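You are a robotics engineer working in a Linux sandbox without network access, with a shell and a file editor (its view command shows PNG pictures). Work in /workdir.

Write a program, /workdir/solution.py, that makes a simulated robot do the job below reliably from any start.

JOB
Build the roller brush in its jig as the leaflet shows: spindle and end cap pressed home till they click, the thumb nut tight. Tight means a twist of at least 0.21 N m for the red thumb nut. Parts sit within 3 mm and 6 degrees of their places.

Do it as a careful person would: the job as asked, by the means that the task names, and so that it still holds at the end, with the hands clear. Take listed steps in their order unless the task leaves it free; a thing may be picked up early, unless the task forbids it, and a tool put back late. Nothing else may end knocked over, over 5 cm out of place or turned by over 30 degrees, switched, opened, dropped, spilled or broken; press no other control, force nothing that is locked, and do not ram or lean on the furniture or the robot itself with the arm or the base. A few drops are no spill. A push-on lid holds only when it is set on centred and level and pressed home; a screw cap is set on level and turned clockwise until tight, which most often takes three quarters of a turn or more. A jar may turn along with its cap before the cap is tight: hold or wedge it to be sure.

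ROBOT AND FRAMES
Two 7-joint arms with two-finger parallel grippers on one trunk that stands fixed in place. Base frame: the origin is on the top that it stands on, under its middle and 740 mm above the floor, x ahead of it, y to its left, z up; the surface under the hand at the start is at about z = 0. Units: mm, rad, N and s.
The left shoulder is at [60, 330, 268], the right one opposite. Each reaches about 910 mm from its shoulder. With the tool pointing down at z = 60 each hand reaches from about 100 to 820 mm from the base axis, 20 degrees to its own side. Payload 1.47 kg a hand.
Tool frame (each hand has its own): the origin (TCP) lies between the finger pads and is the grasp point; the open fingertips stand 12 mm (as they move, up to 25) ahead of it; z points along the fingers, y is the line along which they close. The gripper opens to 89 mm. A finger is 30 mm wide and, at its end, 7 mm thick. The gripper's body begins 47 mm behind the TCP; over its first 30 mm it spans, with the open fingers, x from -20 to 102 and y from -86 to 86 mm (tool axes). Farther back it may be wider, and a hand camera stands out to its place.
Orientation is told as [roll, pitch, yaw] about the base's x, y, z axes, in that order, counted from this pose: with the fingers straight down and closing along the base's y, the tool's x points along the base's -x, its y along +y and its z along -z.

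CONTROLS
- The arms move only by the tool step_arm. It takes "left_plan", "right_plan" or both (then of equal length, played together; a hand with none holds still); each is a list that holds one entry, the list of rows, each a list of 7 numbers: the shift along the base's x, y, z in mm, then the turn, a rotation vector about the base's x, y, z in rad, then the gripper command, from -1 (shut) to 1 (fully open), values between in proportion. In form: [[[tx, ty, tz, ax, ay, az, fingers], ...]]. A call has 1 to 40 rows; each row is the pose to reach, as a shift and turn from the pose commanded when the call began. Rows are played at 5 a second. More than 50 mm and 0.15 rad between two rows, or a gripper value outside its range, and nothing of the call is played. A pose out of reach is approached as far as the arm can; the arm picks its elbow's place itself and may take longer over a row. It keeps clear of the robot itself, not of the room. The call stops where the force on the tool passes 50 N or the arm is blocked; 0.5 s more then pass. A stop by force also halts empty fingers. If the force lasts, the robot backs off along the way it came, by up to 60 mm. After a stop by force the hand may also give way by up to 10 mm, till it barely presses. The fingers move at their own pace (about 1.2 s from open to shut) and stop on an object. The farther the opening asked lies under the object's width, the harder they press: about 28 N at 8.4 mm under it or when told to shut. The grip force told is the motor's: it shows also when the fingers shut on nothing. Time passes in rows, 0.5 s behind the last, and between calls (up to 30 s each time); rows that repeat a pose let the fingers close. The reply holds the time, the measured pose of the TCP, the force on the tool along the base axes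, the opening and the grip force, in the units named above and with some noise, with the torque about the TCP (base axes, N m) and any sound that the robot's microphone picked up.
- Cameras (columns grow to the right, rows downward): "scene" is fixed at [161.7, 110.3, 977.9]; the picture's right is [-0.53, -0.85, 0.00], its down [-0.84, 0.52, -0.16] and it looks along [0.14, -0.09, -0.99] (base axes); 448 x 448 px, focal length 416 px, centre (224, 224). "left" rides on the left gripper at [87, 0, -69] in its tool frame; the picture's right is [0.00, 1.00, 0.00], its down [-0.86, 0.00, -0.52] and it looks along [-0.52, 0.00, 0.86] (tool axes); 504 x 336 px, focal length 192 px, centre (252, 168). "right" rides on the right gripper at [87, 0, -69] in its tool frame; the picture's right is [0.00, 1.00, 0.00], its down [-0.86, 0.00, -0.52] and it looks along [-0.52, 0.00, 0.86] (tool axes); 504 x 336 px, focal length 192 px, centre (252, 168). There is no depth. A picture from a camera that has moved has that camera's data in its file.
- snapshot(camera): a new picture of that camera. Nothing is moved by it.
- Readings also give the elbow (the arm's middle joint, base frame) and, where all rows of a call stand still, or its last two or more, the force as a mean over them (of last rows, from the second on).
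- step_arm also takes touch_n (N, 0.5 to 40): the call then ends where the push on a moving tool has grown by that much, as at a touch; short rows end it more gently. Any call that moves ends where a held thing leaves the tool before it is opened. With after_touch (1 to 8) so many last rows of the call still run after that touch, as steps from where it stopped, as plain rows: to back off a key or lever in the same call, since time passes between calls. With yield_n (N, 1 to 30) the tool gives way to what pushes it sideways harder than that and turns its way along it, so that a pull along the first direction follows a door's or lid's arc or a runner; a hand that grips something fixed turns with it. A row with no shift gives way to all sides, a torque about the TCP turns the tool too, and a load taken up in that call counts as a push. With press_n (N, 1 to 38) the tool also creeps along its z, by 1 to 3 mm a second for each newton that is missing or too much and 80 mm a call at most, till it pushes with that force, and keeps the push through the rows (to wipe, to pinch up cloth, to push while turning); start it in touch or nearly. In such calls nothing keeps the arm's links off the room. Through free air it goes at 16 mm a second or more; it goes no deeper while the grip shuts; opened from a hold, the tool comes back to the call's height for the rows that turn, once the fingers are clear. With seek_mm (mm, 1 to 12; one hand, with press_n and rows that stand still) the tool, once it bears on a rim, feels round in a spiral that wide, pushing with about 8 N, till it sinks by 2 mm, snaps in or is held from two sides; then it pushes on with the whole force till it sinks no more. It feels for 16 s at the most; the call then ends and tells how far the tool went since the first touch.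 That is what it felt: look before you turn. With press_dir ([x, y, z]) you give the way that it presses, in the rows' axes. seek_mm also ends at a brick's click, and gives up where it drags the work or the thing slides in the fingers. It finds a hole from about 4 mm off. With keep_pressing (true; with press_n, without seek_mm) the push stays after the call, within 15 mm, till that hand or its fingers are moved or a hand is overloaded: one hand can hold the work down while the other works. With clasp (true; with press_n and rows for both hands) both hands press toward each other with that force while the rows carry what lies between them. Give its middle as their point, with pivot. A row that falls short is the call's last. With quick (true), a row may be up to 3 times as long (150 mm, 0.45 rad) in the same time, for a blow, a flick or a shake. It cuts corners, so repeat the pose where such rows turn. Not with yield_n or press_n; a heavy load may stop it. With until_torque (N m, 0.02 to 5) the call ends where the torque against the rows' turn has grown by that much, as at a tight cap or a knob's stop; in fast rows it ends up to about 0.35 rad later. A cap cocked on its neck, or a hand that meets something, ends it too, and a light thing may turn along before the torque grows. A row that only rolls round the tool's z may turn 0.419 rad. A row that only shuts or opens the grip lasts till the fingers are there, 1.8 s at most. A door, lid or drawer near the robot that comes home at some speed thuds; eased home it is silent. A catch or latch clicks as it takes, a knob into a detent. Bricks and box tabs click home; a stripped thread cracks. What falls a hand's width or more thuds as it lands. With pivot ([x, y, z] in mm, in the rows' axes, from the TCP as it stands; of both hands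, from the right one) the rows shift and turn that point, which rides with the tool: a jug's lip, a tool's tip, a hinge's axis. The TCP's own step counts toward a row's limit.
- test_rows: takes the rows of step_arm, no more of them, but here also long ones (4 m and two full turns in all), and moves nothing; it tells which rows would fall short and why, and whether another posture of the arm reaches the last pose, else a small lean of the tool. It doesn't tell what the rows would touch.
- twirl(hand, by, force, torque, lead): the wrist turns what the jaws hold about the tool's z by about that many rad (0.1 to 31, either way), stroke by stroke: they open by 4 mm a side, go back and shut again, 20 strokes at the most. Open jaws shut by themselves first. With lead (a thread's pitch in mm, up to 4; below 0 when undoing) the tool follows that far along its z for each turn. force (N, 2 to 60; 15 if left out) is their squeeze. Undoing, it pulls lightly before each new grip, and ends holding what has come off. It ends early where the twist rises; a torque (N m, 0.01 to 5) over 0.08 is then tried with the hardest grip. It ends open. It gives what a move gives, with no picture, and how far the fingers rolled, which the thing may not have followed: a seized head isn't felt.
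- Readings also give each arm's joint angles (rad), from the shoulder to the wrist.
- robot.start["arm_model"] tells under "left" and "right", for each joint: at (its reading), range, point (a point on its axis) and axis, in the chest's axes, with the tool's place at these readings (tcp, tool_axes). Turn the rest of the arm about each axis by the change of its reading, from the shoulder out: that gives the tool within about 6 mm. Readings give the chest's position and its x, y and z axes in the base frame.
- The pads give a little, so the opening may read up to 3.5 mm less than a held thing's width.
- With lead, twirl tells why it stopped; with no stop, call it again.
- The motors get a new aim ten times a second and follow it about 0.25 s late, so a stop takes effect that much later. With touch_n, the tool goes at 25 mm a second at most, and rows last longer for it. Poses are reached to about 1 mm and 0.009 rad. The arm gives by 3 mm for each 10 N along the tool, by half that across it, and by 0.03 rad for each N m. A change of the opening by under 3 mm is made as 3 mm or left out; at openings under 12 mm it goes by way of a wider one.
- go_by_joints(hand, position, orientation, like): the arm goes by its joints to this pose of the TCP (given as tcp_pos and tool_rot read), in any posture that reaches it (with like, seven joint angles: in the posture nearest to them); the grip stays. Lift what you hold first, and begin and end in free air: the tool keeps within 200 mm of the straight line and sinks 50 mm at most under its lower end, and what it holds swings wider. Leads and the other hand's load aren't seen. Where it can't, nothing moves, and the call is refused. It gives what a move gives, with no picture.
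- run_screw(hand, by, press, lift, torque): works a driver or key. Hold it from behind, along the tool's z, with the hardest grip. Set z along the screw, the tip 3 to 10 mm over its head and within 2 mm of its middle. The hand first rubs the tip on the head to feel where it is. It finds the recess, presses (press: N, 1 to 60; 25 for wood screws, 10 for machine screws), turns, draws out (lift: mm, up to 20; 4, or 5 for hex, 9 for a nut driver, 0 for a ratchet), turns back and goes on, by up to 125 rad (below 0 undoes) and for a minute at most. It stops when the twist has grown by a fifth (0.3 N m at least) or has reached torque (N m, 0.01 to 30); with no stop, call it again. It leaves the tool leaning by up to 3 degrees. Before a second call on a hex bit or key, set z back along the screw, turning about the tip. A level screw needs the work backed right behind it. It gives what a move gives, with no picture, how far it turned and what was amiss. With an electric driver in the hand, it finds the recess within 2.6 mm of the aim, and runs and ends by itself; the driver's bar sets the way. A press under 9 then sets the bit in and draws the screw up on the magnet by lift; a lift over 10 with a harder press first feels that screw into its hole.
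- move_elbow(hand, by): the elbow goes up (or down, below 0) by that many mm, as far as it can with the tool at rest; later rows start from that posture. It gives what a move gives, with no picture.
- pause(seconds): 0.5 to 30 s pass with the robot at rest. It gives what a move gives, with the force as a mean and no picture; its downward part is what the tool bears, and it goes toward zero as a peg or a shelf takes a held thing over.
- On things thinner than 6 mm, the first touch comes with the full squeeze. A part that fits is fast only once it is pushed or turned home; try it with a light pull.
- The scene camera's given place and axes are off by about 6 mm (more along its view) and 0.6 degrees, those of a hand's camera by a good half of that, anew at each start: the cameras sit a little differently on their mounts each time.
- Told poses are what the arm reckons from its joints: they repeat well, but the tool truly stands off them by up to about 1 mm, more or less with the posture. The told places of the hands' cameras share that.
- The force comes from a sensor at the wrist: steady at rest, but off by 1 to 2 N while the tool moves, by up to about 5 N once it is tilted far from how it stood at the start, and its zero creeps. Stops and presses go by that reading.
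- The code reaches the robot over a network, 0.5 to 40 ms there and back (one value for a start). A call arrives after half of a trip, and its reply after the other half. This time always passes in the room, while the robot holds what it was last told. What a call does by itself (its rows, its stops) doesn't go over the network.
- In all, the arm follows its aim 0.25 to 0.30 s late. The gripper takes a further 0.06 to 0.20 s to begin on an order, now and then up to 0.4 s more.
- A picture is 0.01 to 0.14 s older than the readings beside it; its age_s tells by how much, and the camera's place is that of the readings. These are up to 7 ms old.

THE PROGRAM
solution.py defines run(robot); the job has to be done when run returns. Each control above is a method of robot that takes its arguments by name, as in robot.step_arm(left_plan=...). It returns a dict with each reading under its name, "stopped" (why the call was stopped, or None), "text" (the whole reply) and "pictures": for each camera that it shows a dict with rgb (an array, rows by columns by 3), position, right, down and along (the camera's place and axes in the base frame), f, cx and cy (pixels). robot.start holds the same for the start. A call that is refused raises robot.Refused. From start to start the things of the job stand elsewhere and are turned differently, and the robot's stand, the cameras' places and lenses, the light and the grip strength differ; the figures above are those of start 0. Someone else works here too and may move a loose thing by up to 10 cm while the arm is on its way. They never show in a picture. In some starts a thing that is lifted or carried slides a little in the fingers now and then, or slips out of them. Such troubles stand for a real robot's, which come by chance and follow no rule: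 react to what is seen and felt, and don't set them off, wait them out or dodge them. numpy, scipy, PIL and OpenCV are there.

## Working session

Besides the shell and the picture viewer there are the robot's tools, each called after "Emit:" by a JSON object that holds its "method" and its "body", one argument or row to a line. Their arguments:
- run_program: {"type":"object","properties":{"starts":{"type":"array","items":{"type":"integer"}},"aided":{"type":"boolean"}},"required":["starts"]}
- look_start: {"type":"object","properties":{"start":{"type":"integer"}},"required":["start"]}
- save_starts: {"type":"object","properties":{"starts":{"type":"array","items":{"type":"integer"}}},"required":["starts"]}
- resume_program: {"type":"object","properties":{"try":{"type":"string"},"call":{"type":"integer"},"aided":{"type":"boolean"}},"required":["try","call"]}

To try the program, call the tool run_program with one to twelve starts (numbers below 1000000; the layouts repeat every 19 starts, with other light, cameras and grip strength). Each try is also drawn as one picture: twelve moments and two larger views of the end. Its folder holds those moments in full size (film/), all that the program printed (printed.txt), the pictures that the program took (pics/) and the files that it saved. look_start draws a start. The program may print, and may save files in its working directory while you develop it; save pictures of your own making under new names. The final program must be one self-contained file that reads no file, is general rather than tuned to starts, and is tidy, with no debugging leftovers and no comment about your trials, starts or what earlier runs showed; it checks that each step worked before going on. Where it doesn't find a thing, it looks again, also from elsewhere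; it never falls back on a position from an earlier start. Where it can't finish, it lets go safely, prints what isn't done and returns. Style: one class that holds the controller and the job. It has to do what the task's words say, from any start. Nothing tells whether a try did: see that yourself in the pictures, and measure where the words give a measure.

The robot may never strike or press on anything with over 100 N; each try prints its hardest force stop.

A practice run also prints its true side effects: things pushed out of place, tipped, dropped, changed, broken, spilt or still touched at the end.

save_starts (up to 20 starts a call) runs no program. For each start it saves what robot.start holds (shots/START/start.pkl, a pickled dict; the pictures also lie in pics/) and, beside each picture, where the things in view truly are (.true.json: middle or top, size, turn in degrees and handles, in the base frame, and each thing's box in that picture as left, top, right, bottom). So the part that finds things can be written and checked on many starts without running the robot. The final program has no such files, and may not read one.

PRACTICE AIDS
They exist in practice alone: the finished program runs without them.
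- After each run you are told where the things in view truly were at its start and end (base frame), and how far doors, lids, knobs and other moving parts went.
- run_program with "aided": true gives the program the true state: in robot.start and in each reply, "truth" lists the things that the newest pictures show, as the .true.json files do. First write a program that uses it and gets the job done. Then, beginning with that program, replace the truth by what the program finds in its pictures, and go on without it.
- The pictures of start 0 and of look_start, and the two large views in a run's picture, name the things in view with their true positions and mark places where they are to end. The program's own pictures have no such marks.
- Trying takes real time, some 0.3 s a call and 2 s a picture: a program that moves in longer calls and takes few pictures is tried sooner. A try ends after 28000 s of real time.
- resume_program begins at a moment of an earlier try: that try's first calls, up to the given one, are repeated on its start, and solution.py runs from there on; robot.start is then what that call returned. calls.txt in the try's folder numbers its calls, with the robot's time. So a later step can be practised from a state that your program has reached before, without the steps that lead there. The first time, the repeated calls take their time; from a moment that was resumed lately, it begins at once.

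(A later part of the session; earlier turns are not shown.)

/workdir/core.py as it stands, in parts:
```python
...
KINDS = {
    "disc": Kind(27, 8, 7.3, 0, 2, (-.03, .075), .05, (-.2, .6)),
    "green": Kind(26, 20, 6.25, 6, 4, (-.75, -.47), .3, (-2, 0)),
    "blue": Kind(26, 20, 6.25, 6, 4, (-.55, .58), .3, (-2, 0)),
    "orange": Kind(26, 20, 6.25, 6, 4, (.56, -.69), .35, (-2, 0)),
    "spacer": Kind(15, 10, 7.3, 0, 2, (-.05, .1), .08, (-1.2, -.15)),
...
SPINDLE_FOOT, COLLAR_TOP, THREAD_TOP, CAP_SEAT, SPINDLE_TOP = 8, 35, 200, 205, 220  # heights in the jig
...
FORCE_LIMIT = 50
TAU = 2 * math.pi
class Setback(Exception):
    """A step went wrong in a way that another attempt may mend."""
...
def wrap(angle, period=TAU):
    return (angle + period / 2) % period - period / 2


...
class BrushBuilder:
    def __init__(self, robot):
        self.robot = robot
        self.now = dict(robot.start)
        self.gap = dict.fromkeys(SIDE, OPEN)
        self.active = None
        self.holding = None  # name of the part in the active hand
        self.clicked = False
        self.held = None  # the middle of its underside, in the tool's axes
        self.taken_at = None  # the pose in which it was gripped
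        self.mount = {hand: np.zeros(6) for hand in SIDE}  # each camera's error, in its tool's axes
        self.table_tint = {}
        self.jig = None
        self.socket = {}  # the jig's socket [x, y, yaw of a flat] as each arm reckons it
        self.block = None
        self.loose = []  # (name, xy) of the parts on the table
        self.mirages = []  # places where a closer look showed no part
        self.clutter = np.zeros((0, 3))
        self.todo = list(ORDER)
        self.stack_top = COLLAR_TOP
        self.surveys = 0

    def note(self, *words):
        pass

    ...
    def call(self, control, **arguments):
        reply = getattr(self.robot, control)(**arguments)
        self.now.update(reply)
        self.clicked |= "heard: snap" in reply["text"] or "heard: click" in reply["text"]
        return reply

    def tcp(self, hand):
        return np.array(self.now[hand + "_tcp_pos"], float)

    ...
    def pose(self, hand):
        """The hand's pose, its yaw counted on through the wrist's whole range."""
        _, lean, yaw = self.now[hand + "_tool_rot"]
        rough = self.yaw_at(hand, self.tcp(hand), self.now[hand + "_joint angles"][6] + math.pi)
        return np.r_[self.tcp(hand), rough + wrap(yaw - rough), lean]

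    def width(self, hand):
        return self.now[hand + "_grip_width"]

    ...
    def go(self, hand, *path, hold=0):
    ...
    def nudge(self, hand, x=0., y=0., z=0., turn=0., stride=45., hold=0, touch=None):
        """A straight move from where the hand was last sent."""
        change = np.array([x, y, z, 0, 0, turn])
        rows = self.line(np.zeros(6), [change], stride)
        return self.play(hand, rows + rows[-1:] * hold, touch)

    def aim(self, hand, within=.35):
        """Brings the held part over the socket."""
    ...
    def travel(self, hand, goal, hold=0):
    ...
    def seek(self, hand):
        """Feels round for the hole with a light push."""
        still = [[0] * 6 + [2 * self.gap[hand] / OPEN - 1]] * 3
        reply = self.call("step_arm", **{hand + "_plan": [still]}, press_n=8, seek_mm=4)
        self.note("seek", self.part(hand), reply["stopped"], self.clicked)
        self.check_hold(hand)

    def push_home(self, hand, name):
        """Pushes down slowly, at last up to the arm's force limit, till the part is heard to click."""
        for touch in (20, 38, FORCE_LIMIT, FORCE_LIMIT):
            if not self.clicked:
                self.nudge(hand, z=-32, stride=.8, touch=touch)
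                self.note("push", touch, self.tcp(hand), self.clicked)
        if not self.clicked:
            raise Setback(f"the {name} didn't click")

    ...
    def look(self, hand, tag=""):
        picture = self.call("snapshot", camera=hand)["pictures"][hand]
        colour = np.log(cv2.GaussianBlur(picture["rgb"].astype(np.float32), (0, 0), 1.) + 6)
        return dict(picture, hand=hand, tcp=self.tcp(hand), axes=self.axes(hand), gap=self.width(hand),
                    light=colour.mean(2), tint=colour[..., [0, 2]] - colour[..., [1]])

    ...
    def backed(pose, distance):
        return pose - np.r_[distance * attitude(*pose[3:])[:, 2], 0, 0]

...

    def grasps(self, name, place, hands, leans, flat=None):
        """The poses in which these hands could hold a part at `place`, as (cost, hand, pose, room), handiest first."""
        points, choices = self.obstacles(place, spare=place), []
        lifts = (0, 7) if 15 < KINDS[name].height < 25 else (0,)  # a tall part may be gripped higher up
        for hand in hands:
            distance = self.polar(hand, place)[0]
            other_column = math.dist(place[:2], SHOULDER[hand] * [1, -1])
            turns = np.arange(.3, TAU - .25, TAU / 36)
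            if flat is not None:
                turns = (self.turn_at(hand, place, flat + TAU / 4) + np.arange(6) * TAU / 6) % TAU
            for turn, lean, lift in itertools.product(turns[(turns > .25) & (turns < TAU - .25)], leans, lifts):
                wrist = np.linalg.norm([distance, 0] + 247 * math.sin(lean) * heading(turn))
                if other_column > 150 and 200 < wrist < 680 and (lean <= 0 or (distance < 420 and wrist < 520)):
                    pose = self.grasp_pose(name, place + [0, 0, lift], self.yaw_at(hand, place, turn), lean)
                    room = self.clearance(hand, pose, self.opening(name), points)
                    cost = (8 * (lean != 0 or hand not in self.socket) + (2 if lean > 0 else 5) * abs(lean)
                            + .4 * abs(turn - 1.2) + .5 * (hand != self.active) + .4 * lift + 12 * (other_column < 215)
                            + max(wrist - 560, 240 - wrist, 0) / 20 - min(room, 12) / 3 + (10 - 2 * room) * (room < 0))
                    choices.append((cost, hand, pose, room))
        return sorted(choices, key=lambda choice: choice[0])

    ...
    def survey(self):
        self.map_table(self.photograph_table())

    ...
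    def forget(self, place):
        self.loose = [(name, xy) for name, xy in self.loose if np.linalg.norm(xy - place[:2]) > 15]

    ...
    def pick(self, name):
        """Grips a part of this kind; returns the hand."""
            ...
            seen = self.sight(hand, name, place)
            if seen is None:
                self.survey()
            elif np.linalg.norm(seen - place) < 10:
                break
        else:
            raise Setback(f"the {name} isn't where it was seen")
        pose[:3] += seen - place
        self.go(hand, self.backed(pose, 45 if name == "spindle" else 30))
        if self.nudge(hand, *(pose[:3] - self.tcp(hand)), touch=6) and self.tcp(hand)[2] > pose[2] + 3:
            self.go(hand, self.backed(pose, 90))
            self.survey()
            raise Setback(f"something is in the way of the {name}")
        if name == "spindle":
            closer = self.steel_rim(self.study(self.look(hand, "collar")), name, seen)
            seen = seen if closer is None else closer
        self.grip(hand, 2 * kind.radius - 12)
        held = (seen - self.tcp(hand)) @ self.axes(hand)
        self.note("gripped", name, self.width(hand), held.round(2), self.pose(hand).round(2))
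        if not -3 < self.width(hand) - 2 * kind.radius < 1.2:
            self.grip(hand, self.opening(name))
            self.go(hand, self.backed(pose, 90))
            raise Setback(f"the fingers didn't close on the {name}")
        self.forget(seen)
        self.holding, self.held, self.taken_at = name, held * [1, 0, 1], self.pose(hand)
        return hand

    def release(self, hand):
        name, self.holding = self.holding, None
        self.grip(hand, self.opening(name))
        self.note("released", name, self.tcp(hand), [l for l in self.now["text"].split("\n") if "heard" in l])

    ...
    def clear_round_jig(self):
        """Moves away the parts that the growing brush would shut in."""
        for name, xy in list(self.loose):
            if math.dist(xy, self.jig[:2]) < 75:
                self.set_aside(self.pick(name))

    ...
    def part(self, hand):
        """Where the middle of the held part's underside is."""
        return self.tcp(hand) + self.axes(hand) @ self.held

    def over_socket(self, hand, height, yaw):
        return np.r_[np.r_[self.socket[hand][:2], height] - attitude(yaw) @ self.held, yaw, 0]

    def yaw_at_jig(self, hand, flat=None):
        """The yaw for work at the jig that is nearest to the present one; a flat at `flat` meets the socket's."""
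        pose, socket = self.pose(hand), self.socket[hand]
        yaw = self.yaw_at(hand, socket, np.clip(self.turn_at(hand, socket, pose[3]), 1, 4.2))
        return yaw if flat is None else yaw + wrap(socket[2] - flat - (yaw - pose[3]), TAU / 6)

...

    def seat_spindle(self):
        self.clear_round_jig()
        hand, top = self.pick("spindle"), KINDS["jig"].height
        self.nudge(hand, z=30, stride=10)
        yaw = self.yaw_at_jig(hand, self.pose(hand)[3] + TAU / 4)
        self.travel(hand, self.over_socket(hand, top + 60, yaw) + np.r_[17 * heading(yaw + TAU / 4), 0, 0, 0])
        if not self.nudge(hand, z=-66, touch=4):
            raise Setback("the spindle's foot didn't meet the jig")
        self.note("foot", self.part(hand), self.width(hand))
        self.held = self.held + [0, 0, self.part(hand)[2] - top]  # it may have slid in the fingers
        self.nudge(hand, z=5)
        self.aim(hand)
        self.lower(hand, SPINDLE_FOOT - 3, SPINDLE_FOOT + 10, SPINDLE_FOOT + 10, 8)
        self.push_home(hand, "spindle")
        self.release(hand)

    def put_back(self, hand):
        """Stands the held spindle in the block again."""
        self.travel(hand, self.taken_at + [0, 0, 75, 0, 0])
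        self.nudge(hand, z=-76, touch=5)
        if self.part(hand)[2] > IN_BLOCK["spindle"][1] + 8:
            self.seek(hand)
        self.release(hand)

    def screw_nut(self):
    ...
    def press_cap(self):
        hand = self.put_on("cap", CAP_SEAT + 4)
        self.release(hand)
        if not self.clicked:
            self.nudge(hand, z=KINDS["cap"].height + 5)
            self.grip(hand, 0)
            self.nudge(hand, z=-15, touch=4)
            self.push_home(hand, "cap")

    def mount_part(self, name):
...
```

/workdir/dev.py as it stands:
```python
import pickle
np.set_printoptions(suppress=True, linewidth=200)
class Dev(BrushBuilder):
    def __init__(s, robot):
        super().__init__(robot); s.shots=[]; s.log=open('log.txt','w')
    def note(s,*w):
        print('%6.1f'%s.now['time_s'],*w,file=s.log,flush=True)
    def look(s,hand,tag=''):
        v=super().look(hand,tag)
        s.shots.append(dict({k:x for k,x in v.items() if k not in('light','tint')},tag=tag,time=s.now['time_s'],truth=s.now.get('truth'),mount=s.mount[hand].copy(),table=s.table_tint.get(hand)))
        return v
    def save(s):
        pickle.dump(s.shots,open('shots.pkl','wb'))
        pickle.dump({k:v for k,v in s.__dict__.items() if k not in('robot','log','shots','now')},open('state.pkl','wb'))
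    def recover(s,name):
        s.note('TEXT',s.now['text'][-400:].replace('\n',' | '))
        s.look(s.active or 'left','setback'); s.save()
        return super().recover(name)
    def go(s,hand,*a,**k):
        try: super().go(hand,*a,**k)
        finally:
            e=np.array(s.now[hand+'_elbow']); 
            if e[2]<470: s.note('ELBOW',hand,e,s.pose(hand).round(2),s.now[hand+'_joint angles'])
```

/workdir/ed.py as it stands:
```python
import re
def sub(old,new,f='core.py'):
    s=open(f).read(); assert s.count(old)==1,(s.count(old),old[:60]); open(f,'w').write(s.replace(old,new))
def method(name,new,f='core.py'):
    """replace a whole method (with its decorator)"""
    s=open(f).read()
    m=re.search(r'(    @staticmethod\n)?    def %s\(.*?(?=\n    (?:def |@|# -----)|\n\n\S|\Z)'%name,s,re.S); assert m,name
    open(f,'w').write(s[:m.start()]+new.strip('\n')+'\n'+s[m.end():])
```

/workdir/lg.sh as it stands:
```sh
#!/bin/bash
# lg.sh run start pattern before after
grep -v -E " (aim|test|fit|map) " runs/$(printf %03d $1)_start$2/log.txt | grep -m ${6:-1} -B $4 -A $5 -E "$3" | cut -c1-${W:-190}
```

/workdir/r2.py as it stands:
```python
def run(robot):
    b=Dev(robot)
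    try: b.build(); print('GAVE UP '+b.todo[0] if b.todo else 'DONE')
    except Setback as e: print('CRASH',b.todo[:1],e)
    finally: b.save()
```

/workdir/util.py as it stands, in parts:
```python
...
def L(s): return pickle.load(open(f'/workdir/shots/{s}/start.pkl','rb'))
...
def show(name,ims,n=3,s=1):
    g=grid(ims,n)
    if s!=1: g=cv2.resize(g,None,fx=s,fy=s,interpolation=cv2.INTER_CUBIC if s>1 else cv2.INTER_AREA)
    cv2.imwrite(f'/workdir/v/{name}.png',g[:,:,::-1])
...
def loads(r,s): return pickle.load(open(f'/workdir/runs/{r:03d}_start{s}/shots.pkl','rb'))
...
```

```bash
cd /workdir && cat > h23.py <<'E'
import re,glob,numpy as np
np.set_printoptions(suppress=True,linewidth=220,precision=1)
for d in sorted(glob.glob('runs/02[34]_*')):
    sock={};hand=None;last=None;out=[];n=0
    for l in open(d+'/log.txt'):
        w=l.split()
        if len(w)<2: continue
        nums=lambda s:[float(x) for x in re.findall(r'-?\d+\.?\d*',s)]
        if w[1]=='calibrated': sock[w[2]]=np.array(nums(l.split('[')[1])[:2])
        if w[1]=='plan': hand=w[2]
        if w[1]=='lowered': last=np.array(nums(l.split('[')[1])[:2]); n+=1; nm=w[2]
        if w[1] in('released','twirl') and last is not None:
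            e=last-sock[hand]; out.append('%s%s%s(%.1f,%.1f)'%(hand[0].upper(),nm[:2],'*'*(n-1),*e)); last=None;n=0
    print(d[5:],' '.join(out))
E
python3 h23.py; W=200 ./lg.sh 24 52 "SETBACK the fingers" 4 0 3 | tail -12
```

```text
023_start20 Lsp(0.5,0.0) Ldi(0.4,-0.2) Lgr(0.4,0.7) Lsp(-0.4,-0.3) Lbl(0.4,-0.1) Rsp(-0.4,0.3) Lor(0.1,-0.2) Lsp(-0.6,-0.1) Lbl(-0.1,0.4) Lsp(-0.4,-0.5) Rgr(0.3,-0.3) Rdi(-0.4,0.3) Rnu(0.1,0.2) Rbe(-0.1,0.3) Rca(0.1,0.2)
023_start23 Lsp(0.6,-0.6) Rdi*(-0.5,0.2) Rgr(0.0,-0.4) Lsp(-0.5,-0.1) Lbl(-0.1,-0.2) Lsp(-0.3,-0.4) Lor(0.4,-0.3) Rsp(-0.4,-0.4) Lbl(0.1,0.1) Lsp(-0.0,-0.5) Lgr(-0.2,-0.1) Ldi(-0.0,0.1) Lnu(0.2,-0.3) Lbe(-0.2,-0.4) Lca(-0.3,-0.5)
023_start24 Lsp(0.9,-0.1) Ldi(-0.2,-0.0) Lgr(0.1,0.4) Rsp(-0.5,0.1) Rbl(-0.0,-0.1) Lsp(0.0,-0.0) Lor(0.1,-0.2) Lsp(-0.6,-0.4) Lbl(0.4,-0.1) Lsp(-0.4,0.2) Lgr(0.2,0.4) Ldi(0.2,-0.4) Lnu(0.0,0.2) Lbe(-0.3,0.1) Lca(-0.3,-0.3)
023_start28 Lsp(0.7,-0.0) Ldi(-0.0,-0.0) Lgr(0.2,0.2) Rsp(-0.8,-0.3) Rbl(0.4,-0.4) Rsp(0.2,-0.5) Lor(-0.2,-0.5) Rsp(0.0,-0.9) Lbl(0.4,-0.6) Rsp(0.1,0.1) Lgr(0.2,-0.2) Ldi(0.3,0.2) Lnu(0.1,0.3) Lbe(-0.3,0.1) Lca(-0.0,-0.3)
023_start30 Rsp(0.7,-0.2) Rdi(0.0,-0.0) Lgr(-0.3,0.3) Lsp(-0.4,0.1) Lbl(-0.1,-0.3) Lsp(-0.5,0.0) Lor(0.1,0.0) Rsp(0.1,-0.6) Rbl(0.6,-0.7) Lsp(-0.6,-0.1) Lgr(0.2,-0.1) Ldi(0.6,-0.2) Lnu(0.4,0.1) Lbe(-0.0,-0.6) Rca(-0.4,0.2)
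023_start36 Rsp(-0.1,0.4) Rdi*(-0.4,0.0) Rgr(0.1,-0.7) Rsp(-0.4,-0.3) Rbl(-0.5,-0.4) Lsp(-0.3,-0.0) Lor(-0.0,-0.2) Rsp**(-1.0,0.7) Rbl(0.2,-0.5) Rsp*(-0.8,0.0) Rgr(-0.4,-0.4) Ldi(0.3,-0.3) Lnu(-0.0,0.2) Rbe*(-0.0,-0.5) Lca(-0.9,-0.2)
024_start38 Rsp(0.5,0.2) Rdi(-0.4,-0.0) Lgr(0.4,-0.2) Lsp(-0.2,-0.2) Rbl(0.7,-0.4) Rsp(-0.4,-0.0) Ror(-0.1,0.2) Rsp(-0.4,0.2) Lbl(0.1,-0.2) Rsp(-0.4,0.4) Lgr(0.1,0.2) Ldi(-0.2,0.1) Lnu(0.3,0.0) Rbe(0.1,0.5) Lca(-0.5,0.1)
024_start39 Lsp(0.4,-0.4) Ldi(-0.1,0.0) Lgr(-0.1,0.2) Lsp(-0.1,-0.1) Lbl(0.2,0.2) Rsp(0.1,0.1) Lor(-0.3,0.2) Lsp(0.3,-0.4) Lbl(-0.0,-0.2) Lsp(0.1,0.3) Lgr(-0.2,-0.4) Rdi(-0.3,0.2) Rnu(-0.2,0.2) Rbe(0.7,0.6) Rca(-0.6,-0.2)
024_start40 Rsp******(0.7,0.3)
024_start41 Lsp(1.1,0.1) Rdi(-0.6,-0.1) Lgr(0.1,-0.2) Rsp(-0.7,0.6) Lbl(0.1,-0.2) Lsp(0.3,-0.4) Lor(0.2,-0.0) Lsp(-0.0,-0.3) Lbl(-0.1,0.2) Lsp(-0.4,-0.4) Lgr(0.2,0.1) Rdi(0.2,0.0) Rnu(-0.1,-0.2) Rbe*(-0.2,0.4) Rca(-0.0,0.1)
024_start44 Rsp(0.4,0.7) Ldi*(-0.1,0.0) Lgr(-0.2,0.0) Rsp(-0.2,-0.3) Lbl(-0.4,-0.1) Lsp(-0.3,-0.5) Lor(-0.2,-0.1) Lsp(-0.8,-0.4) Lbl(-0.1,0.1) Lsp(-0.2,-0.4) Lgr(-0.2,0.3) Ldi(-0.4,-0.4) Lnu(0.2,0.3) Rbe(0.7,0.6) Lca(0.4,-0.3)
024_start45 Rsp(0.4,0.4) Rdi(-0.4,0.2) Rgr(-0.1,0.0) Rsp(-1.0,0.2) Rbl(-0.7,0.2) Rsp(-0.3,0.7) Lor(0.4,0.4) Rsp******(-1.0,-0.1) Lbl(-0.6,0.2) Lsp(-0.3,-0.2) Lgr(-0.2,0.6) Ldi(0.7,-0.3) Rnu(-0.4,0.5) Rbe(-0.4,1.1) Rca(-0.4,0.3)
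024_start46 Lsp(0.9,0.5) Ldi(0.1,-0.2) Lgr(-0.1,-0.3) Lsp(-0.1,-0.5) Lbl(0.1,-0.2) Lsp(0.2,-0.3) Lor(0.1,-0.6) Lsp(-0.8,-0.5) Rbl(0.4,-0.1) Rsp(-0.2,-0.5) Lgr(-0.1,-0.2) Ldi(0.3,-0.1) Lnu(0.9,-1.3) Lbe(0.3,-0.3) Lca(0.1,-0.2)
024_start47 Lsp(0.0,0.0) Ldi*(-0.6,0.0) Lgr(-0.4,0.3) Rsp(-0.5,-0.4) Rbl(-0.4,0.2) Rsp*(-1.2,-0.3) Lor(0.2,-0.1) Rsp(-0.8,-0.6) Lbl(0.0,-0.2) Rsp(-0.3,-0.7) Lgr(0.4,0.2) Ldi(-0.2,-0.4) Lnu(-0.1,-0.1) Lbe(0.6,-0.1) Lca(0.2,-0.7)
024_start50 Rsp(0.0,0.0) Rdi(0.1,0.3) Rgr(0.0,-0.7) Rsp(-0.4,0.0) Rbl(-0.5,-0.1) Rsp(-0.5,-0.4) Ror(0.7,-0.4) Rsp(-0.5,-0.2) Rbl(-0.3,-0.3) Lsp*(-0.6,-0.2) Lgr(-0.4,-0.0) Ldi(0.3,-0.2) Lnu(0.1,-0.2) Rbe(0.0,-0.3) Rca(-0.2,0.5)
024_start51 Rsp(0.1,0.9) Rdi(0.1,0.1) Lgr(0.3,0.1) Lsp(-0.1,0.1) Lbl(-0.4,-0.1) Lsp(-0.2,-0.5) Lor(-0.2,0.3) Rsp(-0.1,-0.2) Lbl(-0.2,-0.1) Lsp(0.3,0.1) Lgr(-0.0,0.1) Ldi(0.5,-0.0) Rnu(-0.2,1.0) Rbe(0.0,0.8) Rca(0.5,1.0)
024_start52 Lsp(-0.1,-0.3) Ldi***(0.0,-0.3) Lgr(0.0,-0.6) Lsp***(-0.7,-0.3) Lbl(-0.1,0.1) Lsp***(-0.7,-0.3) Lor*(-0.4,-0.3) Lsp*(-0.6,-0.9) Lbl*(-0.6,-0.7)
024_start56 Rsp(0.3,0.1) Rdi(-0.0,0.2) Lgr(-0.4,-0.3) Lsp(-0.1,-0.3) Lbl(0.0,-0.2) Rsp(0.3,0.3) Lor(0.3,-0.3) Lsp(-0.4,-0.5) Lbl(0.0,-0.0) Lsp(-0.9,-0.6) Lgr(0.0,-0.4) Ldi(-0.3,-0.5) Rnu(0.1,0.4) Rbe(0.2,0.4) Rca(-0.2,0.3)
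--
 416.5 shows blue 133 0.98
 416.5 plan left [135.   142.5   26.9   -0.02   0.  ] turn 1.2 room 22.4 cost -2.1
 424.2 spots spacer [(0.94, [135.0, 142.0])]
 428.1 gripped spacer 18.3 [ 0.58  0.79 49.1 ] [134.9  141.4   49.1   -0.02  -0.  ]
 430.3 SETBACK the fingers didn't close on the spacer
--
 469.2 plan left [135.   142.5   26.9   -0.02   0.  ] turn 1.2 room 22.4 cost -1.6
 472.9 ELBOW left [-148.   450.9  443.9] [135.2  143.   116.9   -0.02   0.  ] [0.656, -1.079, 0.641, 3.046, 0.616, 1.154, -2.44]
 472.9 spots spacer [(0.92, [138.0, 142.0])]
 476.9 gripped spacer 18.0 [-0.6  -0.51 55.3 ] [134.1  142.5   55.3   -0.01   0.  ]
 478.9 SETBACK the fingers didn't close on the spacer
```

```bash
cd /workdir && python3 -c "
from util import *
np.set_printoptions(suppress=True,precision=3,linewidth=200)
m=L(0)['arm_model']['left']
print(m if not isinstance(m,dict) else {k:v for k,v in m.items()})
" | cut -c1-2500; W=200 ./lg.sh 24 45 "shows orange" 0 26 | cut -c1-170 | grep -v stopped; grep -A8 " 428.1 grip" -B8 runs/024_start52/log.txt | cut -c1-220; grep -n "42[4-8]\.[0-9] s" runs/024_start52/calls.txt | cut -c1-200 | head
```

```text
{'at': [1.45613, -0.78208, -0.77475, 2.07764, -0.51976, 1.66574, -2.3466], 'range': [[-3.05433, 3.05433], [-2.02458, 2.05949], [-3.05433, 3.05433], [-0.05236, 3.15905], [-3.05433, 3.05433], [-1.65806, 3.10669], [-3.05433, 3.05433]], 'point': [[60.0, 330.0, 0.0], [60.0, 330.0, 0.0], [36.4, 535.1, 207.9], [75.9, 512.9, 234.4], [337.6, 301.1, 334.2], [337.6, 301.1, 334.2], [391.1, 247.0, 237.3]], 'axis': [[0.0, 0.0, -1.0], [0.9934, 0.1144, 0.0], [0.0806, -0.7001, -0.7095], [0.6531, 0.5748, -0.493], [-0.6974, 0.7102, -0.0958], [0.7134, 0.7008, 0.0016], [-0.0019, -0.0003, 1.0]], 'slides': [False, False, False, False, False, False, False], 'tcp':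 [391.4, 247.0, 87.5], 'tool_axes': [[-1.0, -0.0007, -0.0019], [-0.0007, 1.0, 0.0003], [0.0019, 0.0003, -1.0]]}
 249.1 shows orange 103 0.9
 249.1 plan left [139.21 192.83  30.95  -0.39   0.45] turn 0.7 room 14.7 cost 5.1
 253.8 spots spacer [(0.92, [142.0, 192.0])]
 258.0 gripped spacer 29.3 [-14.56  -0.51  27.4 ] [140.2  193.5   31.    -0.39   0.45]
 258.0 plan left [169.32 139.48  30.95   0.65   0.45] turn 1.7 room 15.3 cost 5.5
 258.0 aside [170. 140.   0.]
 266.1 released spacer [170.7 139.6  35. ] []
 271.6 plan right [170.   140.    26.9    0.17   0.  ] turn 1.2 room 42.1 cost -3.5
 277.8 spots spacer [(0.94, [172.0, 140.0])]
 281.9 gripped spacer 29.3 [-0.15 -0.36 27.  ] [170.3  140.7   27.     0.17  -0.  ]
 284.8 inspect spacer -0.25 29.3
 290.6 lowered spacer [309.4 110.2 184.8] 153.99964617807592 [-2.2, -0.2, -0.3]
 293.6 lowered spacer [308.7 110.4 178.6] 153.99964617807592 [-2.8, -1.1, 1.5]
 297.4 lowered spacer [308.7 109.7 177.7] 153.99964617807592 [-1.4, 2.5, -0.4]
 301.0 lowered spacer [309.2 109.7 177.6] 153.99964617807592 [-3.0, 0.7, -0.1]
 305.7 lowered spacer [309.  109.7 174.2] 153.99964617807592 [-0.4, 1.3, -1.6]
 311.7 lowered spacer [308.8 110.2 174.8] 153.99964617807592 [-0.8, 1.8, -2.9]
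 316.0 lowered spacer [309.  109.5 154.5] 153.99964617807592 [-2.2, 1.6, 0.9]
 317.2 released spacer [309.5 108.9 181.2] []
 318.9 shows spacer 123 0.89
 410.4 lowered blue [360.  309.5 184.5] 154.60377253432046 [-0.6, 0.2, -0.4]
 412.0 aim [-0.5  -0.26]
 413.9 lowered blue [360.  309.4 154.7] 154.60377253432046 [-2.5, -1.4, 1.3]
 415.0 released blue [361.1 310.5 181.2] []
 416.5 shows blue 133 0.98
 416.5 plan left [135.   142.5   26.9   -0.02   0.  ] turn 1.2 room 22.4 cost -2.1
 424.2 spots spacer [(0.94, [135.0, 142.0])]
 424.2 fit [134.43 142.2 ] off [-0.57 -0.3 ] r 7.22 yaw 0.0 score 0.91 res 0.100
 428.1 gripped spacer 18.3 [ 0.58  0.79 49.1 ] [134.9  141.4   49.1   -0.02  -0.  ]
 430.3 SETBACK the fingers didn't close on the spacer
 430.3 TEXT , 0.005, -1.201] | right_ft_force: [0.3, -0.2, 0.1] | right_torque: [0.02, 0.03, 0.01] | right_grip_width: 88.7 | right_grasp_force: 0.1 | right_joint angles: [-0.028, -0.595, -0.386, 2.21, -0.208, 1.496, -2.
 432.5 ELBOW left [-99.2 498.9 455.1] [134.4  142.9  177.1   -0.02   0.  ] [0.88, -1.061, 0.284, 2.927, 0.265, 1.269, -2.22]
 433.6 ELBOW left [-99.9 490.1 461.9] [134.5  142.8  289.9   -0.02   0.  ] [0.834, -1.035, 0.209, 2.599, 0.183, 1.569, -2.218]
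 459.7 spots green [(0.46, [550.0, 605.0])]
 459.7 spots blue []
 459.7 spots orange []
 459.7 spots nut [(0.79, [182.0, 208.0])]
323:323 424.2 s step_arm
324:324 424.2 s snapshot
325:325 425.9 s step_arm
326:326 426.8 s step_arm
327:327 428.1 s step_arm
```

```bash
cd /workdir && cp core.py old/core_024.py && cat > e30.py <<'E'
from ed import *
sub('''        self.mirages = []  # places where a closer look showed no part
''','''        self.mirages = []  # places where a closer look showed no part
        self.misses = []  # (hand, pose) of the grasps that went wrong
''')
sub('''    def grasps(self, name, place, hands, leans, flat=None):''','''    def like_a_miss(self, hand, pose):
        """The cost of a grasp for being like those that went wrong at this place."""
        return sum(5 + 5 * (abs(wrap(pose[3] - miss[3], math.pi)) < .5) for other, miss in self.misses
                   if other == hand and pose[4] == miss[4] and math.dist(pose[:2], miss[:2]) < 25)

    def grasps(self, name, place, hands, leans, flat=None):''')
sub("if other_column > 150 and 200 < wrist < 680","if other_column > 150 and 212 < wrist < 680")
sub("choices.append((cost, hand, pose, room))","choices.append((cost + self.like_a_miss(hand, pose), hand, pose, room))")
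sub('''        self.go(hand, self.backed(pose, 45 if name == "spindle" else 30))
        if self.nudge(hand, *(pose[:3] - self.tcp(hand)), touch=6) and self.tcp(hand)[2] > pose[2] + 3:
            self.go(hand, self.backed(pose, 90))
            self.survey()
            raise Setback(f"something is in the way of the {name}")
''','''        self.misses.append((hand, pose))
        self.go(hand, self.backed(pose, 45 if name == "spindle" else 30))
        self.nudge(hand, *(pose[:3] - self.tcp(hand)), touch=6)
        if self.tcp(hand)[2] > pose[2] + 3:
            self.go(hand, self.backed(pose, 90))
            raise Setback(f"the {hand} hand didn't get down to the {name}")
''')
sub('''        self.forget(seen)
        self.holding,''','''        self.misses.pop()
        self.forget(seen)
        self.holding,''')
method('push_home','''
    def push_home(self, hand, *forces):
        """Pushes down slowly with these forces in turn till a click is heard; tells whether it was."""
        for force in forces:
            if not self.clicked:
                self.nudge(hand, z=-32, stride=.8, touch=force)
                self.note("push", force, self.tcp(hand), self.clicked)
        return self.clicked
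''')
method('seat_spindle','''
    def seat_spindle(self):
        """Stands the spindle in the socket and presses it home; by then it may hang lower in the fingers."""
        self.clear_round_jig()
        hand, above = self.pick("spindle"), KINDS["jig"].height + 60
        self.nudge(hand, z=30, stride=10)
        self.travel(hand, self.over_socket(hand, above, self.yaw_at_jig(hand, self.pose(hand)[3] + TAU / 4)), hold=1)
        self.aim(hand)
        self.nudge(hand, z=SPINDLE_FOOT - 3 - above, stride=2.5, touch=5)
        self.note("foot", self.part(hand), self.width(hand))
        if not self.push_home(hand, 20) and self.part(hand)[2] > SPINDLE_FOOT + 10:
            self.nudge(hand, z=6)
            self.seek(hand)
            self.aim(hand, .6)
        if not self.push_home(hand, 38, FORCE_LIMIT, FORCE_LIMIT):
            raise Setback("the spindle didn't click")
        self.release(hand)
''')
method('put_back','''
    def put_back(self, hand):
        """Stands the held spindle in the block again."""
        self.travel(hand, self.taken_at + [0, 0, 75, 0, 0])
        self.nudge(hand, z=-90, stride=2.5, touch=5)
        self.seek(hand)
        self.release(hand)
''')
sub('''            self.push_home(hand, "cap")
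''','''            if not self.push_home(hand, 20, 38, FORCE_LIMIT, FORCE_LIMIT):
                raise Setback("the cap didn't click")
''')
E
python3 e30.py && cat core.py dev.py r2.py > solution.py && python3 -c "import ast;ast.parse(open('solution.py').read())"; grep -h -B12 -A6 "push 50" runs/02[2-4]_*/log.txt | grep -v -E " (aim|fit|stopped) " | cut -c1-170 | head -50
```

```text
 124.5 gripped spindle 11.9 [ -0.37  -0.18 172.  ] [ 366.4  -207.3   178.     -1.22    0.  ]
 131.6 foot [373.53977033  18.07991672  29.8042377 ] 11.9
 135.2 lowered spindle [360.1  10.    9.3] 5 [0.2, -0.2, 0.8]
 138.3 push 20 [361.3  11.5 180.8] False
 144.3 push 38 [361.1  12.6 174.3] False
 147.9 push 50 [359.8  10.6 173.2] True
 149.1 released spindle [359.7  10.6 173.2] []
 149.1 plan right [272.5   20.    24.1   -0.15   0.  ] turn 1.2 room 16.7 cost -4.0
 152.9 spots disc [(0.95, [275.0, 18.0])]
 157.0 gripped disc 52.6 [ 0.76 -0.56 23.89] [273.6   17.2   23.9   -0.15  -0.  ]
 159.6 inspect disc -0.25 52.6
--
 222.6 lowered spindle [359.7  11.2  19.7] 5 [-0.1, 0.3, 0.4]
 239.7 seek [360.99256004  11.93032785  18.31096469] None False
 243.4 lowered spindle [360.4  10.4  18. ] 5 [0.0, 0.1, 0.6]
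 247.3 push 20 [363.   12.8 217. ] False
 255.8 push 38 [365.1  15.1 198.9] False
 261.2 push 50 [365.5  16.7 193.2] False
 268.2 push 50 [368.2  20.2 192.9] False
 268.2 SETBACK the spindle didn't click
 275.9 released spindle [ 429.7 -237.8  193.4] []
 301.0 spots green [(0.95, [448.0, 272.0]), (0.95, [322.0, 280.0])]
 301.0 spots blue [(0.96, [325.0, 168.0]), (0.95, [108.0, 178.0])]
```

Emit:
{"method": "run_program", "body": {
  "starts": [40,52,36],
  "aided": true
}}

```text
start 40: the program ran to its end; ended at 1306 s after 923 calls; force stops 2, the hardest at 50 N; side effects: none; picture: runs/026_start40/film.png
truly, at the start (base frame, mm): guard disc middle [263.0, 64.0, 4.0], turned -144.0 degrees; green bristle ring middle [321.0, 282.0, 10.0], turned 74.0 degrees; brush spacer middle [290.0, -90.0, 5.0], turned 62.0 degrees; blue bristle ring middle [326.0, 168.0, 10.0], turned 40.0 degrees; brush spacer middle [168.0, -21.0, 5.0], turned 152.0 degrees; orange fin ring middle [417.0, 168.0, 10.0], turned 68.0 degrees; brush spacer middle [287.0, -277.0, 5.0], turned 132.0 degrees; blue bristle ring middle [106.0, 178.0, 10.0], turned -112.0 degrees; brush spacer middle [356.0, -123.0, 5.0], turned -136.0 degrees; green bristle ring middle [446.0, 274.0, 10.0], turned 74.0 degrees; guard disc middle [483.0, 12.0, 4.0], turned 72.0 degrees; ball bearing middle [430.0, -178.0, 40.0], turned -90.0 degrees; brush spindle middle [430.0, -238.0, 112.0], turned -90.0 degrees; red thumb nut middle [463.0, -63.0, 6.0], turned -54.0 degrees; black end cap middle [258.0, -187.0, 10.0], turned -27.0 degrees; dip tube middle [465.0, -350.0, 71.0], turned -90.0 degrees
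truly, at the end (base frame, mm): guard disc middle [263.0, 64.0, 4.0], turned -144.0 degrees; green bristle ring middle [321.0, 282.0, 10.0], turned 74.0 degrees; brush spacer middle [252.0, -112.0, 5.0], turned 66.0 degrees; blue bristle ring middle [326.0, 168.0, 10.0], turned 40.0 degrees; brush spacer middle [168.0, -21.0, 5.0], turned 152.0 degrees; orange fin ring middle [417.0, 168.0, 10.0], turned 68.0 degrees; brush spacer middle [287.0, -277.0, 5.0], turned 132.0 degrees; blue bristle ring middle [106.0, 178.0, 10.0], turned -112.0 degrees; brush spacer middle [356.0, -123.0, 5.0], turned -136.0 degrees; green bristle ring middle [446.0, 274.0, 10.0], turned 74.0 degrees; guard disc middle [483.0, 12.0, 4.0], turned 72.0 degrees; ball bearing middle [291.0, -380.0, 11.0], turned 65.0 degrees; brush spindle middle [287.0, -133.0, 9.0], turned -160.0 degrees; red thumb nut middle [463.0, -63.0, 6.0], turned -54.0 degrees; black end cap middle [258.0, -187.0, 10.0], turned -27.0 degrees; dip tube middle [408.0, -350.0, 71.0], turned -90.0 degrees
Setback: the spindle didn't click.
Setback: the spindle isn't where it was seen.
Setback: the spindle isn't where it was seen.
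Setback: the spindle isn't where it was seen.
Setback: the spindle isn't where it was seen.
Setback: the spindle isn't where it was seen.
GAVE UP spindle

start 52: the program ran to its end; ended at 848 s after 515 calls; force stops 0; side effects: none; picture: runs/026_start52/film.png
truly, at the start (base frame, mm): guard disc middle [143.0, 619.0, 4.0], turned -66.0 degrees; green bristle ring middle [173.0, 439.0, 10.0], turned -109.0 degrees; blue bristle ring middle [385.0, 421.0, 10.0], turned 134.0 degrees; brush spacer middle [476.0, 275.0, 5.0], turned 102.0 degrees; orange fin ring middle [269.0, 496.0, 10.0], turned 81.0 degrees; brush spacer middle [231.0, 206.0, 5.0], turned 20.0 degrees; blue bristle ring middle [481.0, 382.0, 10.0], turned -69.0 degrees; brush spacer middle [493.0, 211.0, 5.0], turned 106.0 degrees; green bristle ring middle [551.0, 604.0, 10.0], turned -111.0 degrees; guard disc middle [429.0, 577.0, 4.0], turned 109.0 degrees; ball bearing middle [361.0, 109.0, 40.0], turned -103.0 degrees; brush spindle middle [348.0, 50.0, 112.0], turned -103.0 degrees; red thumb nut middle [182.0, 212.0, 6.0], turned -2.0 degrees; black end cap middle [261.0, 342.0, 10.0], turned 24.0 degrees; dip tube middle [465.0, -50.0, 71.0], turned -90.0 degrees; dip tube middle [408.0, -50.0, 71.0], turned -90.0 degrees
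truly, at the end (base frame, mm): guard disc middle [359.0, 310.0, 187.0], turned -119.0 degrees; green bristle ring middle [360.0, 310.0, 53.0], turned -89.0 degrees; brush spacer middle [360.0, 310.0, 158.0], turned -12.0 degrees; blue bristle ring middle [360.0, 310.0, 83.0], turned 153.0 degrees; brush spacer middle [360.0, 310.0, 68.0], turned 132.0 degrees; orange fin ring middle [360.0, 310.0, 113.0], turned 90.0 degrees; brush spacer middle [360.0, 310.0, 128.0], turned 58.0 degrees; blue bristle ring middle [360.0, 310.0, 143.0], turned -150.0 degrees; brush spacer middle [360.0, 310.0, 98.0], turned 116.0 degrees; green bristle ring middle [360.0, 310.0, 173.0], turned -100.0 degrees; guard disc middle [360.0, 310.0, 39.0], turned 154.0 degrees; red thumb nut middle [360.0, 310.0, 197.0], turned -1.0 degrees; black end cap middle [360.0, 310.0, 215.0], turned 9.0 degrees; peg board middle [410.0, -595.0, 26.0], turned -90.0 degrees; blue neck ring middle [255.0, -254.0, 5.0], turned -90.0 degrees; roller brush leaflet middle [652.0, 318.0, 133.0], turned -93.0 degrees
Setback: the spacer sticks.
Setback: the fingers didn't close on the spacer.
DONE

start 36: the program ran to its end; ended at 799 s after 447 calls; force stops 0; side effects: none; picture: runs/026_start36/film.png
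truly, at the start (base frame, mm): guard disc middle [340.0, 302.0, 4.0], turned 46.0 degrees; green bristle ring middle [143.0, 68.0, 10.0], turned -52.0 degrees; brush spacer middle [460.0, 23.0, 5.0], turned -158.0 degrees; blue bristle ring middle [51.0, 143.0, 10.0], turned -124.0 degrees; brush spacer middle [270.0, -285.0, 5.0], turned -155.0 degrees; orange fin ring middle [431.0, 158.0, 10.0], turned -113.0 degrees; brush spacer middle [346.0, -280.0, 5.0], turned 47.0 degrees; blue bristle ring middle [234.0, -149.0, 10.0], turned 91.0 degrees; brush spacer middle [246.0, -59.0, 5.0], turned 8.0 degrees; green bristle ring middle [262.0, 126.0, 10.0], turned -138.0 degrees; guard disc middle [133.0, -86.0, 4.0], turned -114.0 degrees; ball bearing middle [453.0, -139.0, 40.0], turned -87.0 degrees; brush spindle middle [456.0, -199.0, 112.0], turned -87.0 degrees; red thumb nut middle [328.0, 57.0, 6.0], turned -3.0 degrees; black end cap middle [157.0, -188.0, 10.0], turned -34.0 degrees; spindle block middle [455.0, -174.0, 21.0], turned -87.0 degrees
truly, at the end (base frame, mm): guard disc middle [310.0, -40.0, 187.0], turned 45.0 degrees; green bristle ring middle [310.0, -40.0, 173.0], turned -90.0 degrees; blue bristle ring middle [310.0, -40.0, 143.0], turned -90.0 degrees; orange fin ring middle [310.0, -40.0, 113.0], turned -90.0 degrees; blue bristle ring middle [310.0, -40.0, 83.0], turned 90.0 degrees; green bristle ring middle [310.0, -40.0, 53.0], turned -152.0 degrees; guard disc middle [310.0, -40.0, 39.0], turned -114.0 degrees; red thumb nut middle [310.0, -40.0, 197.0], turned -45.0 degrees; black end cap middle [310.0, -40.0, 215.0], turned -29.0 degrees; dip tube middle [358.0, -400.0, 71.0], turned -90.0 degrees; dip tube middle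 [415.0, -400.0, 71.0], turned -90.0 degrees; green bottle middle [370.0, -490.0, 61.0], turned -90.0 degrees; blue bottle middle [290.0, -490.0, 61.0], turned -90.0 degrees; dip tube middle [472.0, -400.0, 71.0], turned -90.0 degrees; tube stand middle [415.0, -400.0, 61.0], turned -90.0 degrees; yellow bottle middle [450.0, -490.0, 61.0], turned -90.0 degrees
Setback: the disc slipped out of the fingers.
Setback: the fingers didn't close on the spacer.
DONE
```

```bash
cd /workdir && grep -A40 "gripped spindle" runs/026_start40/log.txt | grep -v " spots \| fit " | cut -c1-260 | head -34; python3 -c "
from util import *
for s in loads(26,40):
    t=s['truth']; t=t['things'] if isinstance(t,dict) else t
    if s['tag'] in('setback','collar'): print(s['tag'],s['time'],s['tcp'],[(x['centre'],x['tilt'],x['yaw']) for x in t if x['name']=='brush spindle'])
S=[s for s in loads(26,40) if s['tag']=='setback'][:1]
show('a',[s['rgb'] for s in S],1,2)
"; grep -A12 -B30 -m1 SETBACK runs/026_start52/log.txt | grep -v " spots \| fit \| stopped \| aim " | cut -c1-150; grep -B4 -A3 -m1 SETBACK runs/026_start36/log.txt | cut -c1-200
```

```text
 107.4 gripped spindle 12.0 [  0.09  -0.28 172.5 ] [ 429.7  -238.    178.5    -1.04   -0.  ]
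 111.3 aim [-0.58 -1.35]
 112.0 aim [-0.18  0.75]
 112.7 aim [-0.38 -0.05]
 113.5 aim [ 0.52 -0.35]
 114.2 aim [-0.38 -0.05]
 122.3 stopped stopped in row 34 (right hand): the force on the tool changed by as much as was asked; the commanded pose now lies on the row's li [359.6   9.3 181.7] [0.0, 0.5, 0.7] [-0.03, -0.06, 0.01]
 122.3 foot [359.50595554  10.14789686   9.20192136] 12.0
 125.7 stopped stopped in row 15 (right hand): the force on the tool changed by as much as was asked; the commanded pose now lies on the row's li [361.6  11.6 181.8] [-1.1, -0.2, 1.6] [-0.13, 0.11, 0.0]
 125.7 push 20 [361.6  11.6 181.8] False
 131.5 stopped stopped in row 27 (right hand): the force on the tool changed by as much as was asked; the commanded pose now lies on the row's li [361.8  13.  174.7] [-0.5, 0.3, 2.1] [0.02, 0.01, 0.0]
 131.5 push 38 [361.8  13.  174.7] False
 136.4 stopped stopped in row 22 (right hand): the force on the tool passed its limit at 50 N (the readings are from after the stop); the command [361.9  13.5 174.7] [-0.7, -0.2, 3.2] [0.0, 0.02, 0.0]
 136.4 push 50 [361.9  13.5 174.7] False
 140.4 stopped stopped in row 18 (right hand): the force on the tool passed its limit at 50 N (the readings are from after the stop); the command [361.4  14.1 174.7] [-1.0, -0.5, 3.1] [-0.07, 0.07, 0.0]
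 140.4 push 50 [361.4  14.1 174.7] False
 140.4 SETBACK the spindle didn't click
 140.4 TEXT ] | right_elbow: [111.9, -295.0, 559.2] | right joints allow a turn about the tool's z of: [4.189, -2.443] | chest position: [-0.1, 0.0, 268.0] | chest axes: [[1.0, 0.0, 0.0], [0.0, 1.0, 0.0], [0.0, 0.0, 1.0]] | stops so far: 2, the hardest at 50 N
 149.7 stopped stopped in row 27 (right hand): the force on the tool changed by as much as was asked; the commanded pose now lies on the row's li [ 429.7 -237.7  193.5] [-0.8, -0.1, 0.7] [-0.04, -0.03, 0.0]
 166.8 seek [ 430.16369743 -237.63840208   21.10580256] None False
 168.6 released spindle [ 431.4 -237.8  193.6] []
 194.7 map [ 428.         -212.            4.71238898] [('green', [448.0, 275.0]), ('green', [322.0, 282.0]), ('blue', [325.0, 168.0]), ('blue', [105.0, 178.0]), ('orange', [418.0, 168.0]), ('nut', [462.0, -65.0]), ('disc', [262.0, 62.0]), ('disc', [485.0, 10.
 194.7 plan right [ 428.   -237.    178.1    -1.05    0.  ] turn 1.3 room -10.9 cost 35.5
 225.9 map [ 432.         -212.            4.71238898] [('green', [448.0, 275.0]), ('green', [320.0, 282.0]), ('blue', [328.0, 168.0]), ('blue', [105.0, 178.0]), ('orange', [418.0, 168.0]), ('nut', [462.0, -62.0]), ('disc', [485.0, 10.0]), ('disc', [262.0, 65.
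 225.9 plan right [ 432.   -237.    178.1    -1.05    0.  ] turn 1.3 room -10.9 cost 35.5
collar 106.0 [ 429.7 -238.1  178.5] [([430.0, -238.0, 112.0], 0, -90.0)]
setback 140.4 [361.4  14.1 174.7] [([361.0, 12.0, 115.0], 1, -90.0)]
setback 387.0 [229.8 -91.  339.6] [([287.0, -133.0, 9.0], 92, -160.0)]
setback 612.3 [ 305.1 -115.4  339.9] [([287.0, -133.0, 9.0], 92, -160.0)]
setback 841.6 [245.2 -10.7 340.5] [([287.0, -133.0, 9.0], 92, -160.0)]
setback 1068.8 [289.6 -59.4 339.9] [([287.0, -133.0, 9.0], 92, -160.0)]
 248.1 lowered spacer [360.6 310.9 182. ] 153.69791438592642 [0.4, 0.2, -0.1]
 251.3 lowered spacer [360.7 310.6 175.7] 153.69791438592642 [-0.4, 0.9, 0.9]
 257.8 lowered spacer [360.6 311.1 177.4] 153.69791438592642 [-1.5, 1.2, 0.7]
 262.6 lowered spacer [360.6 310.6 173.7] 153.69791438592642 [-0.1, 3.2, 1.5]
 269.6 lowered spacer [360.5 310.8 173.5] 153.69791438592642 [-0.5, 0.7, 0.2]
 274.1 lowered spacer [360.7 310.7 173.7] 153.69791438592642 [-0.7, 1.1, 0.5]
 275.5 SETBACK the spacer sticks
 275.5 TEXT  0.1, 0.5] | right_mean force: [-0.1, -0.01, 0.39] | right_torque: [-0.01, -0.03, 0.0] | right_grip_width: 88.7 | right_grasp_force: 0.0 |
 276.4 plan left [350.   200.    26.9    0.75   0.  ] turn 1.2 room 13.5 cost -4.0
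 276.4 aside [350. 200.   0.]
 282.3 released spacer [351.  201.1  25.4] []
 143.9 spots disc [(0.94, [135.0, -85.0])]
 143.9 fit [134.17 -84.53] off [-0.83  0.47] r 7.40 yaw 60.0 score 0.94 res 0.096
 148.0 gripped disc 53.3 [ 0.4  -0.53 24.4 ] [134.6  -84.1   24.4   -0.07   0.  ]
 149.2 stopped stopped in row 5 (right hand): the held thing left the tool; the commanded pose is now the measured one [134.7 -84.4 199.7] [0.0, -0.4, -0.6] [0.04, -0.01, 0.01]
 149.2 SETBACK the disc slipped out of the fingers
 149.2 TEXT right_grasp_force: 0.1 | right_joint angles: [0.649, -0.888, 0.543, 2.733, 0.435, 1.246, -2.208] | right_elbow: [-114.9, -428.9, 488.1] | right joints allow a turn about the tool's z of: [
 180.2 spots green [(0.95, [262.0, 128.0]), (0.94, [145.0, 70.0])]
 180.2 spots blue [(0.95, [235.0, -148.0]), (0.94, [52.0, 145.0])]
```

View /workdir/v/a.png

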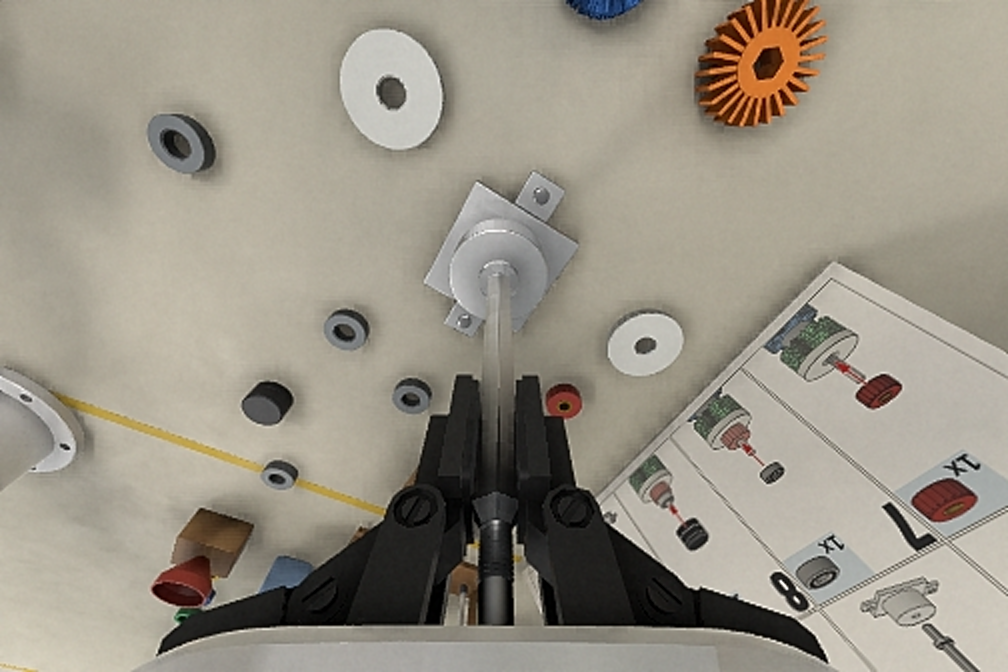

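```bash
cd /workdir && grep -E " 1(1[4-9]|2[0-9]|3[0-9]|4[0-9]|6[0-9])\.[0-9] s" runs/026_start40/calls.txt; cat > t3.py <<'E'
def run(robot):
    b=Dev(robot); h='right'; b.active=h; b.gap[h]=0
    def rep(tag,text=False):
        if text: print('   ',b.now['stopped'],'|',[l for l in b.now['text'].split('\n') if 'heard' in l])
        print(tag,b.now['time_s'],b.tcp(h),np.round(b.now[h+'_tool_rot'],3),b.width(h),b.now[h+'_ft_force'],b.now[h+'_torque'],b.clicked)
    still=[[0]*6+[-1]]
    rep('arrived')
    for f in (10,20,30,38):
        b.call('step_arm',right_plan=[still*3],press_n=f,keep_pressing=True); rep('press %d'%f,True)
    b.nudge(h,z=3); rep('after')
    v=b.look(h,'x'); t=b.now['truth']; t=t['things'] if isinstance(t,dict) else t
    print([(x['centre'],x['tilt'],x['yaw']) for x in t if x['name']=='brush spindle'])
E
cat core.py dev.py t3.py > solution.py
```

```text
84 114.2 s step_arm
85 114.9 s step_arm
86 122.3 s step_arm
87 125.7 s step_arm
88 131.5 s step_arm
89 136.4 s step_arm
90 140.4 s step_arm
91 140.4 s snapshot
92 141.3 s step_arm
93 143.9 s step_arm
94 149.7 s step_arm
95 166.8 s step_arm
96 168.6 s step_arm
97 168.6 s test_rows
98 169.9 s step_arm
99 169.9 s test_rows
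```

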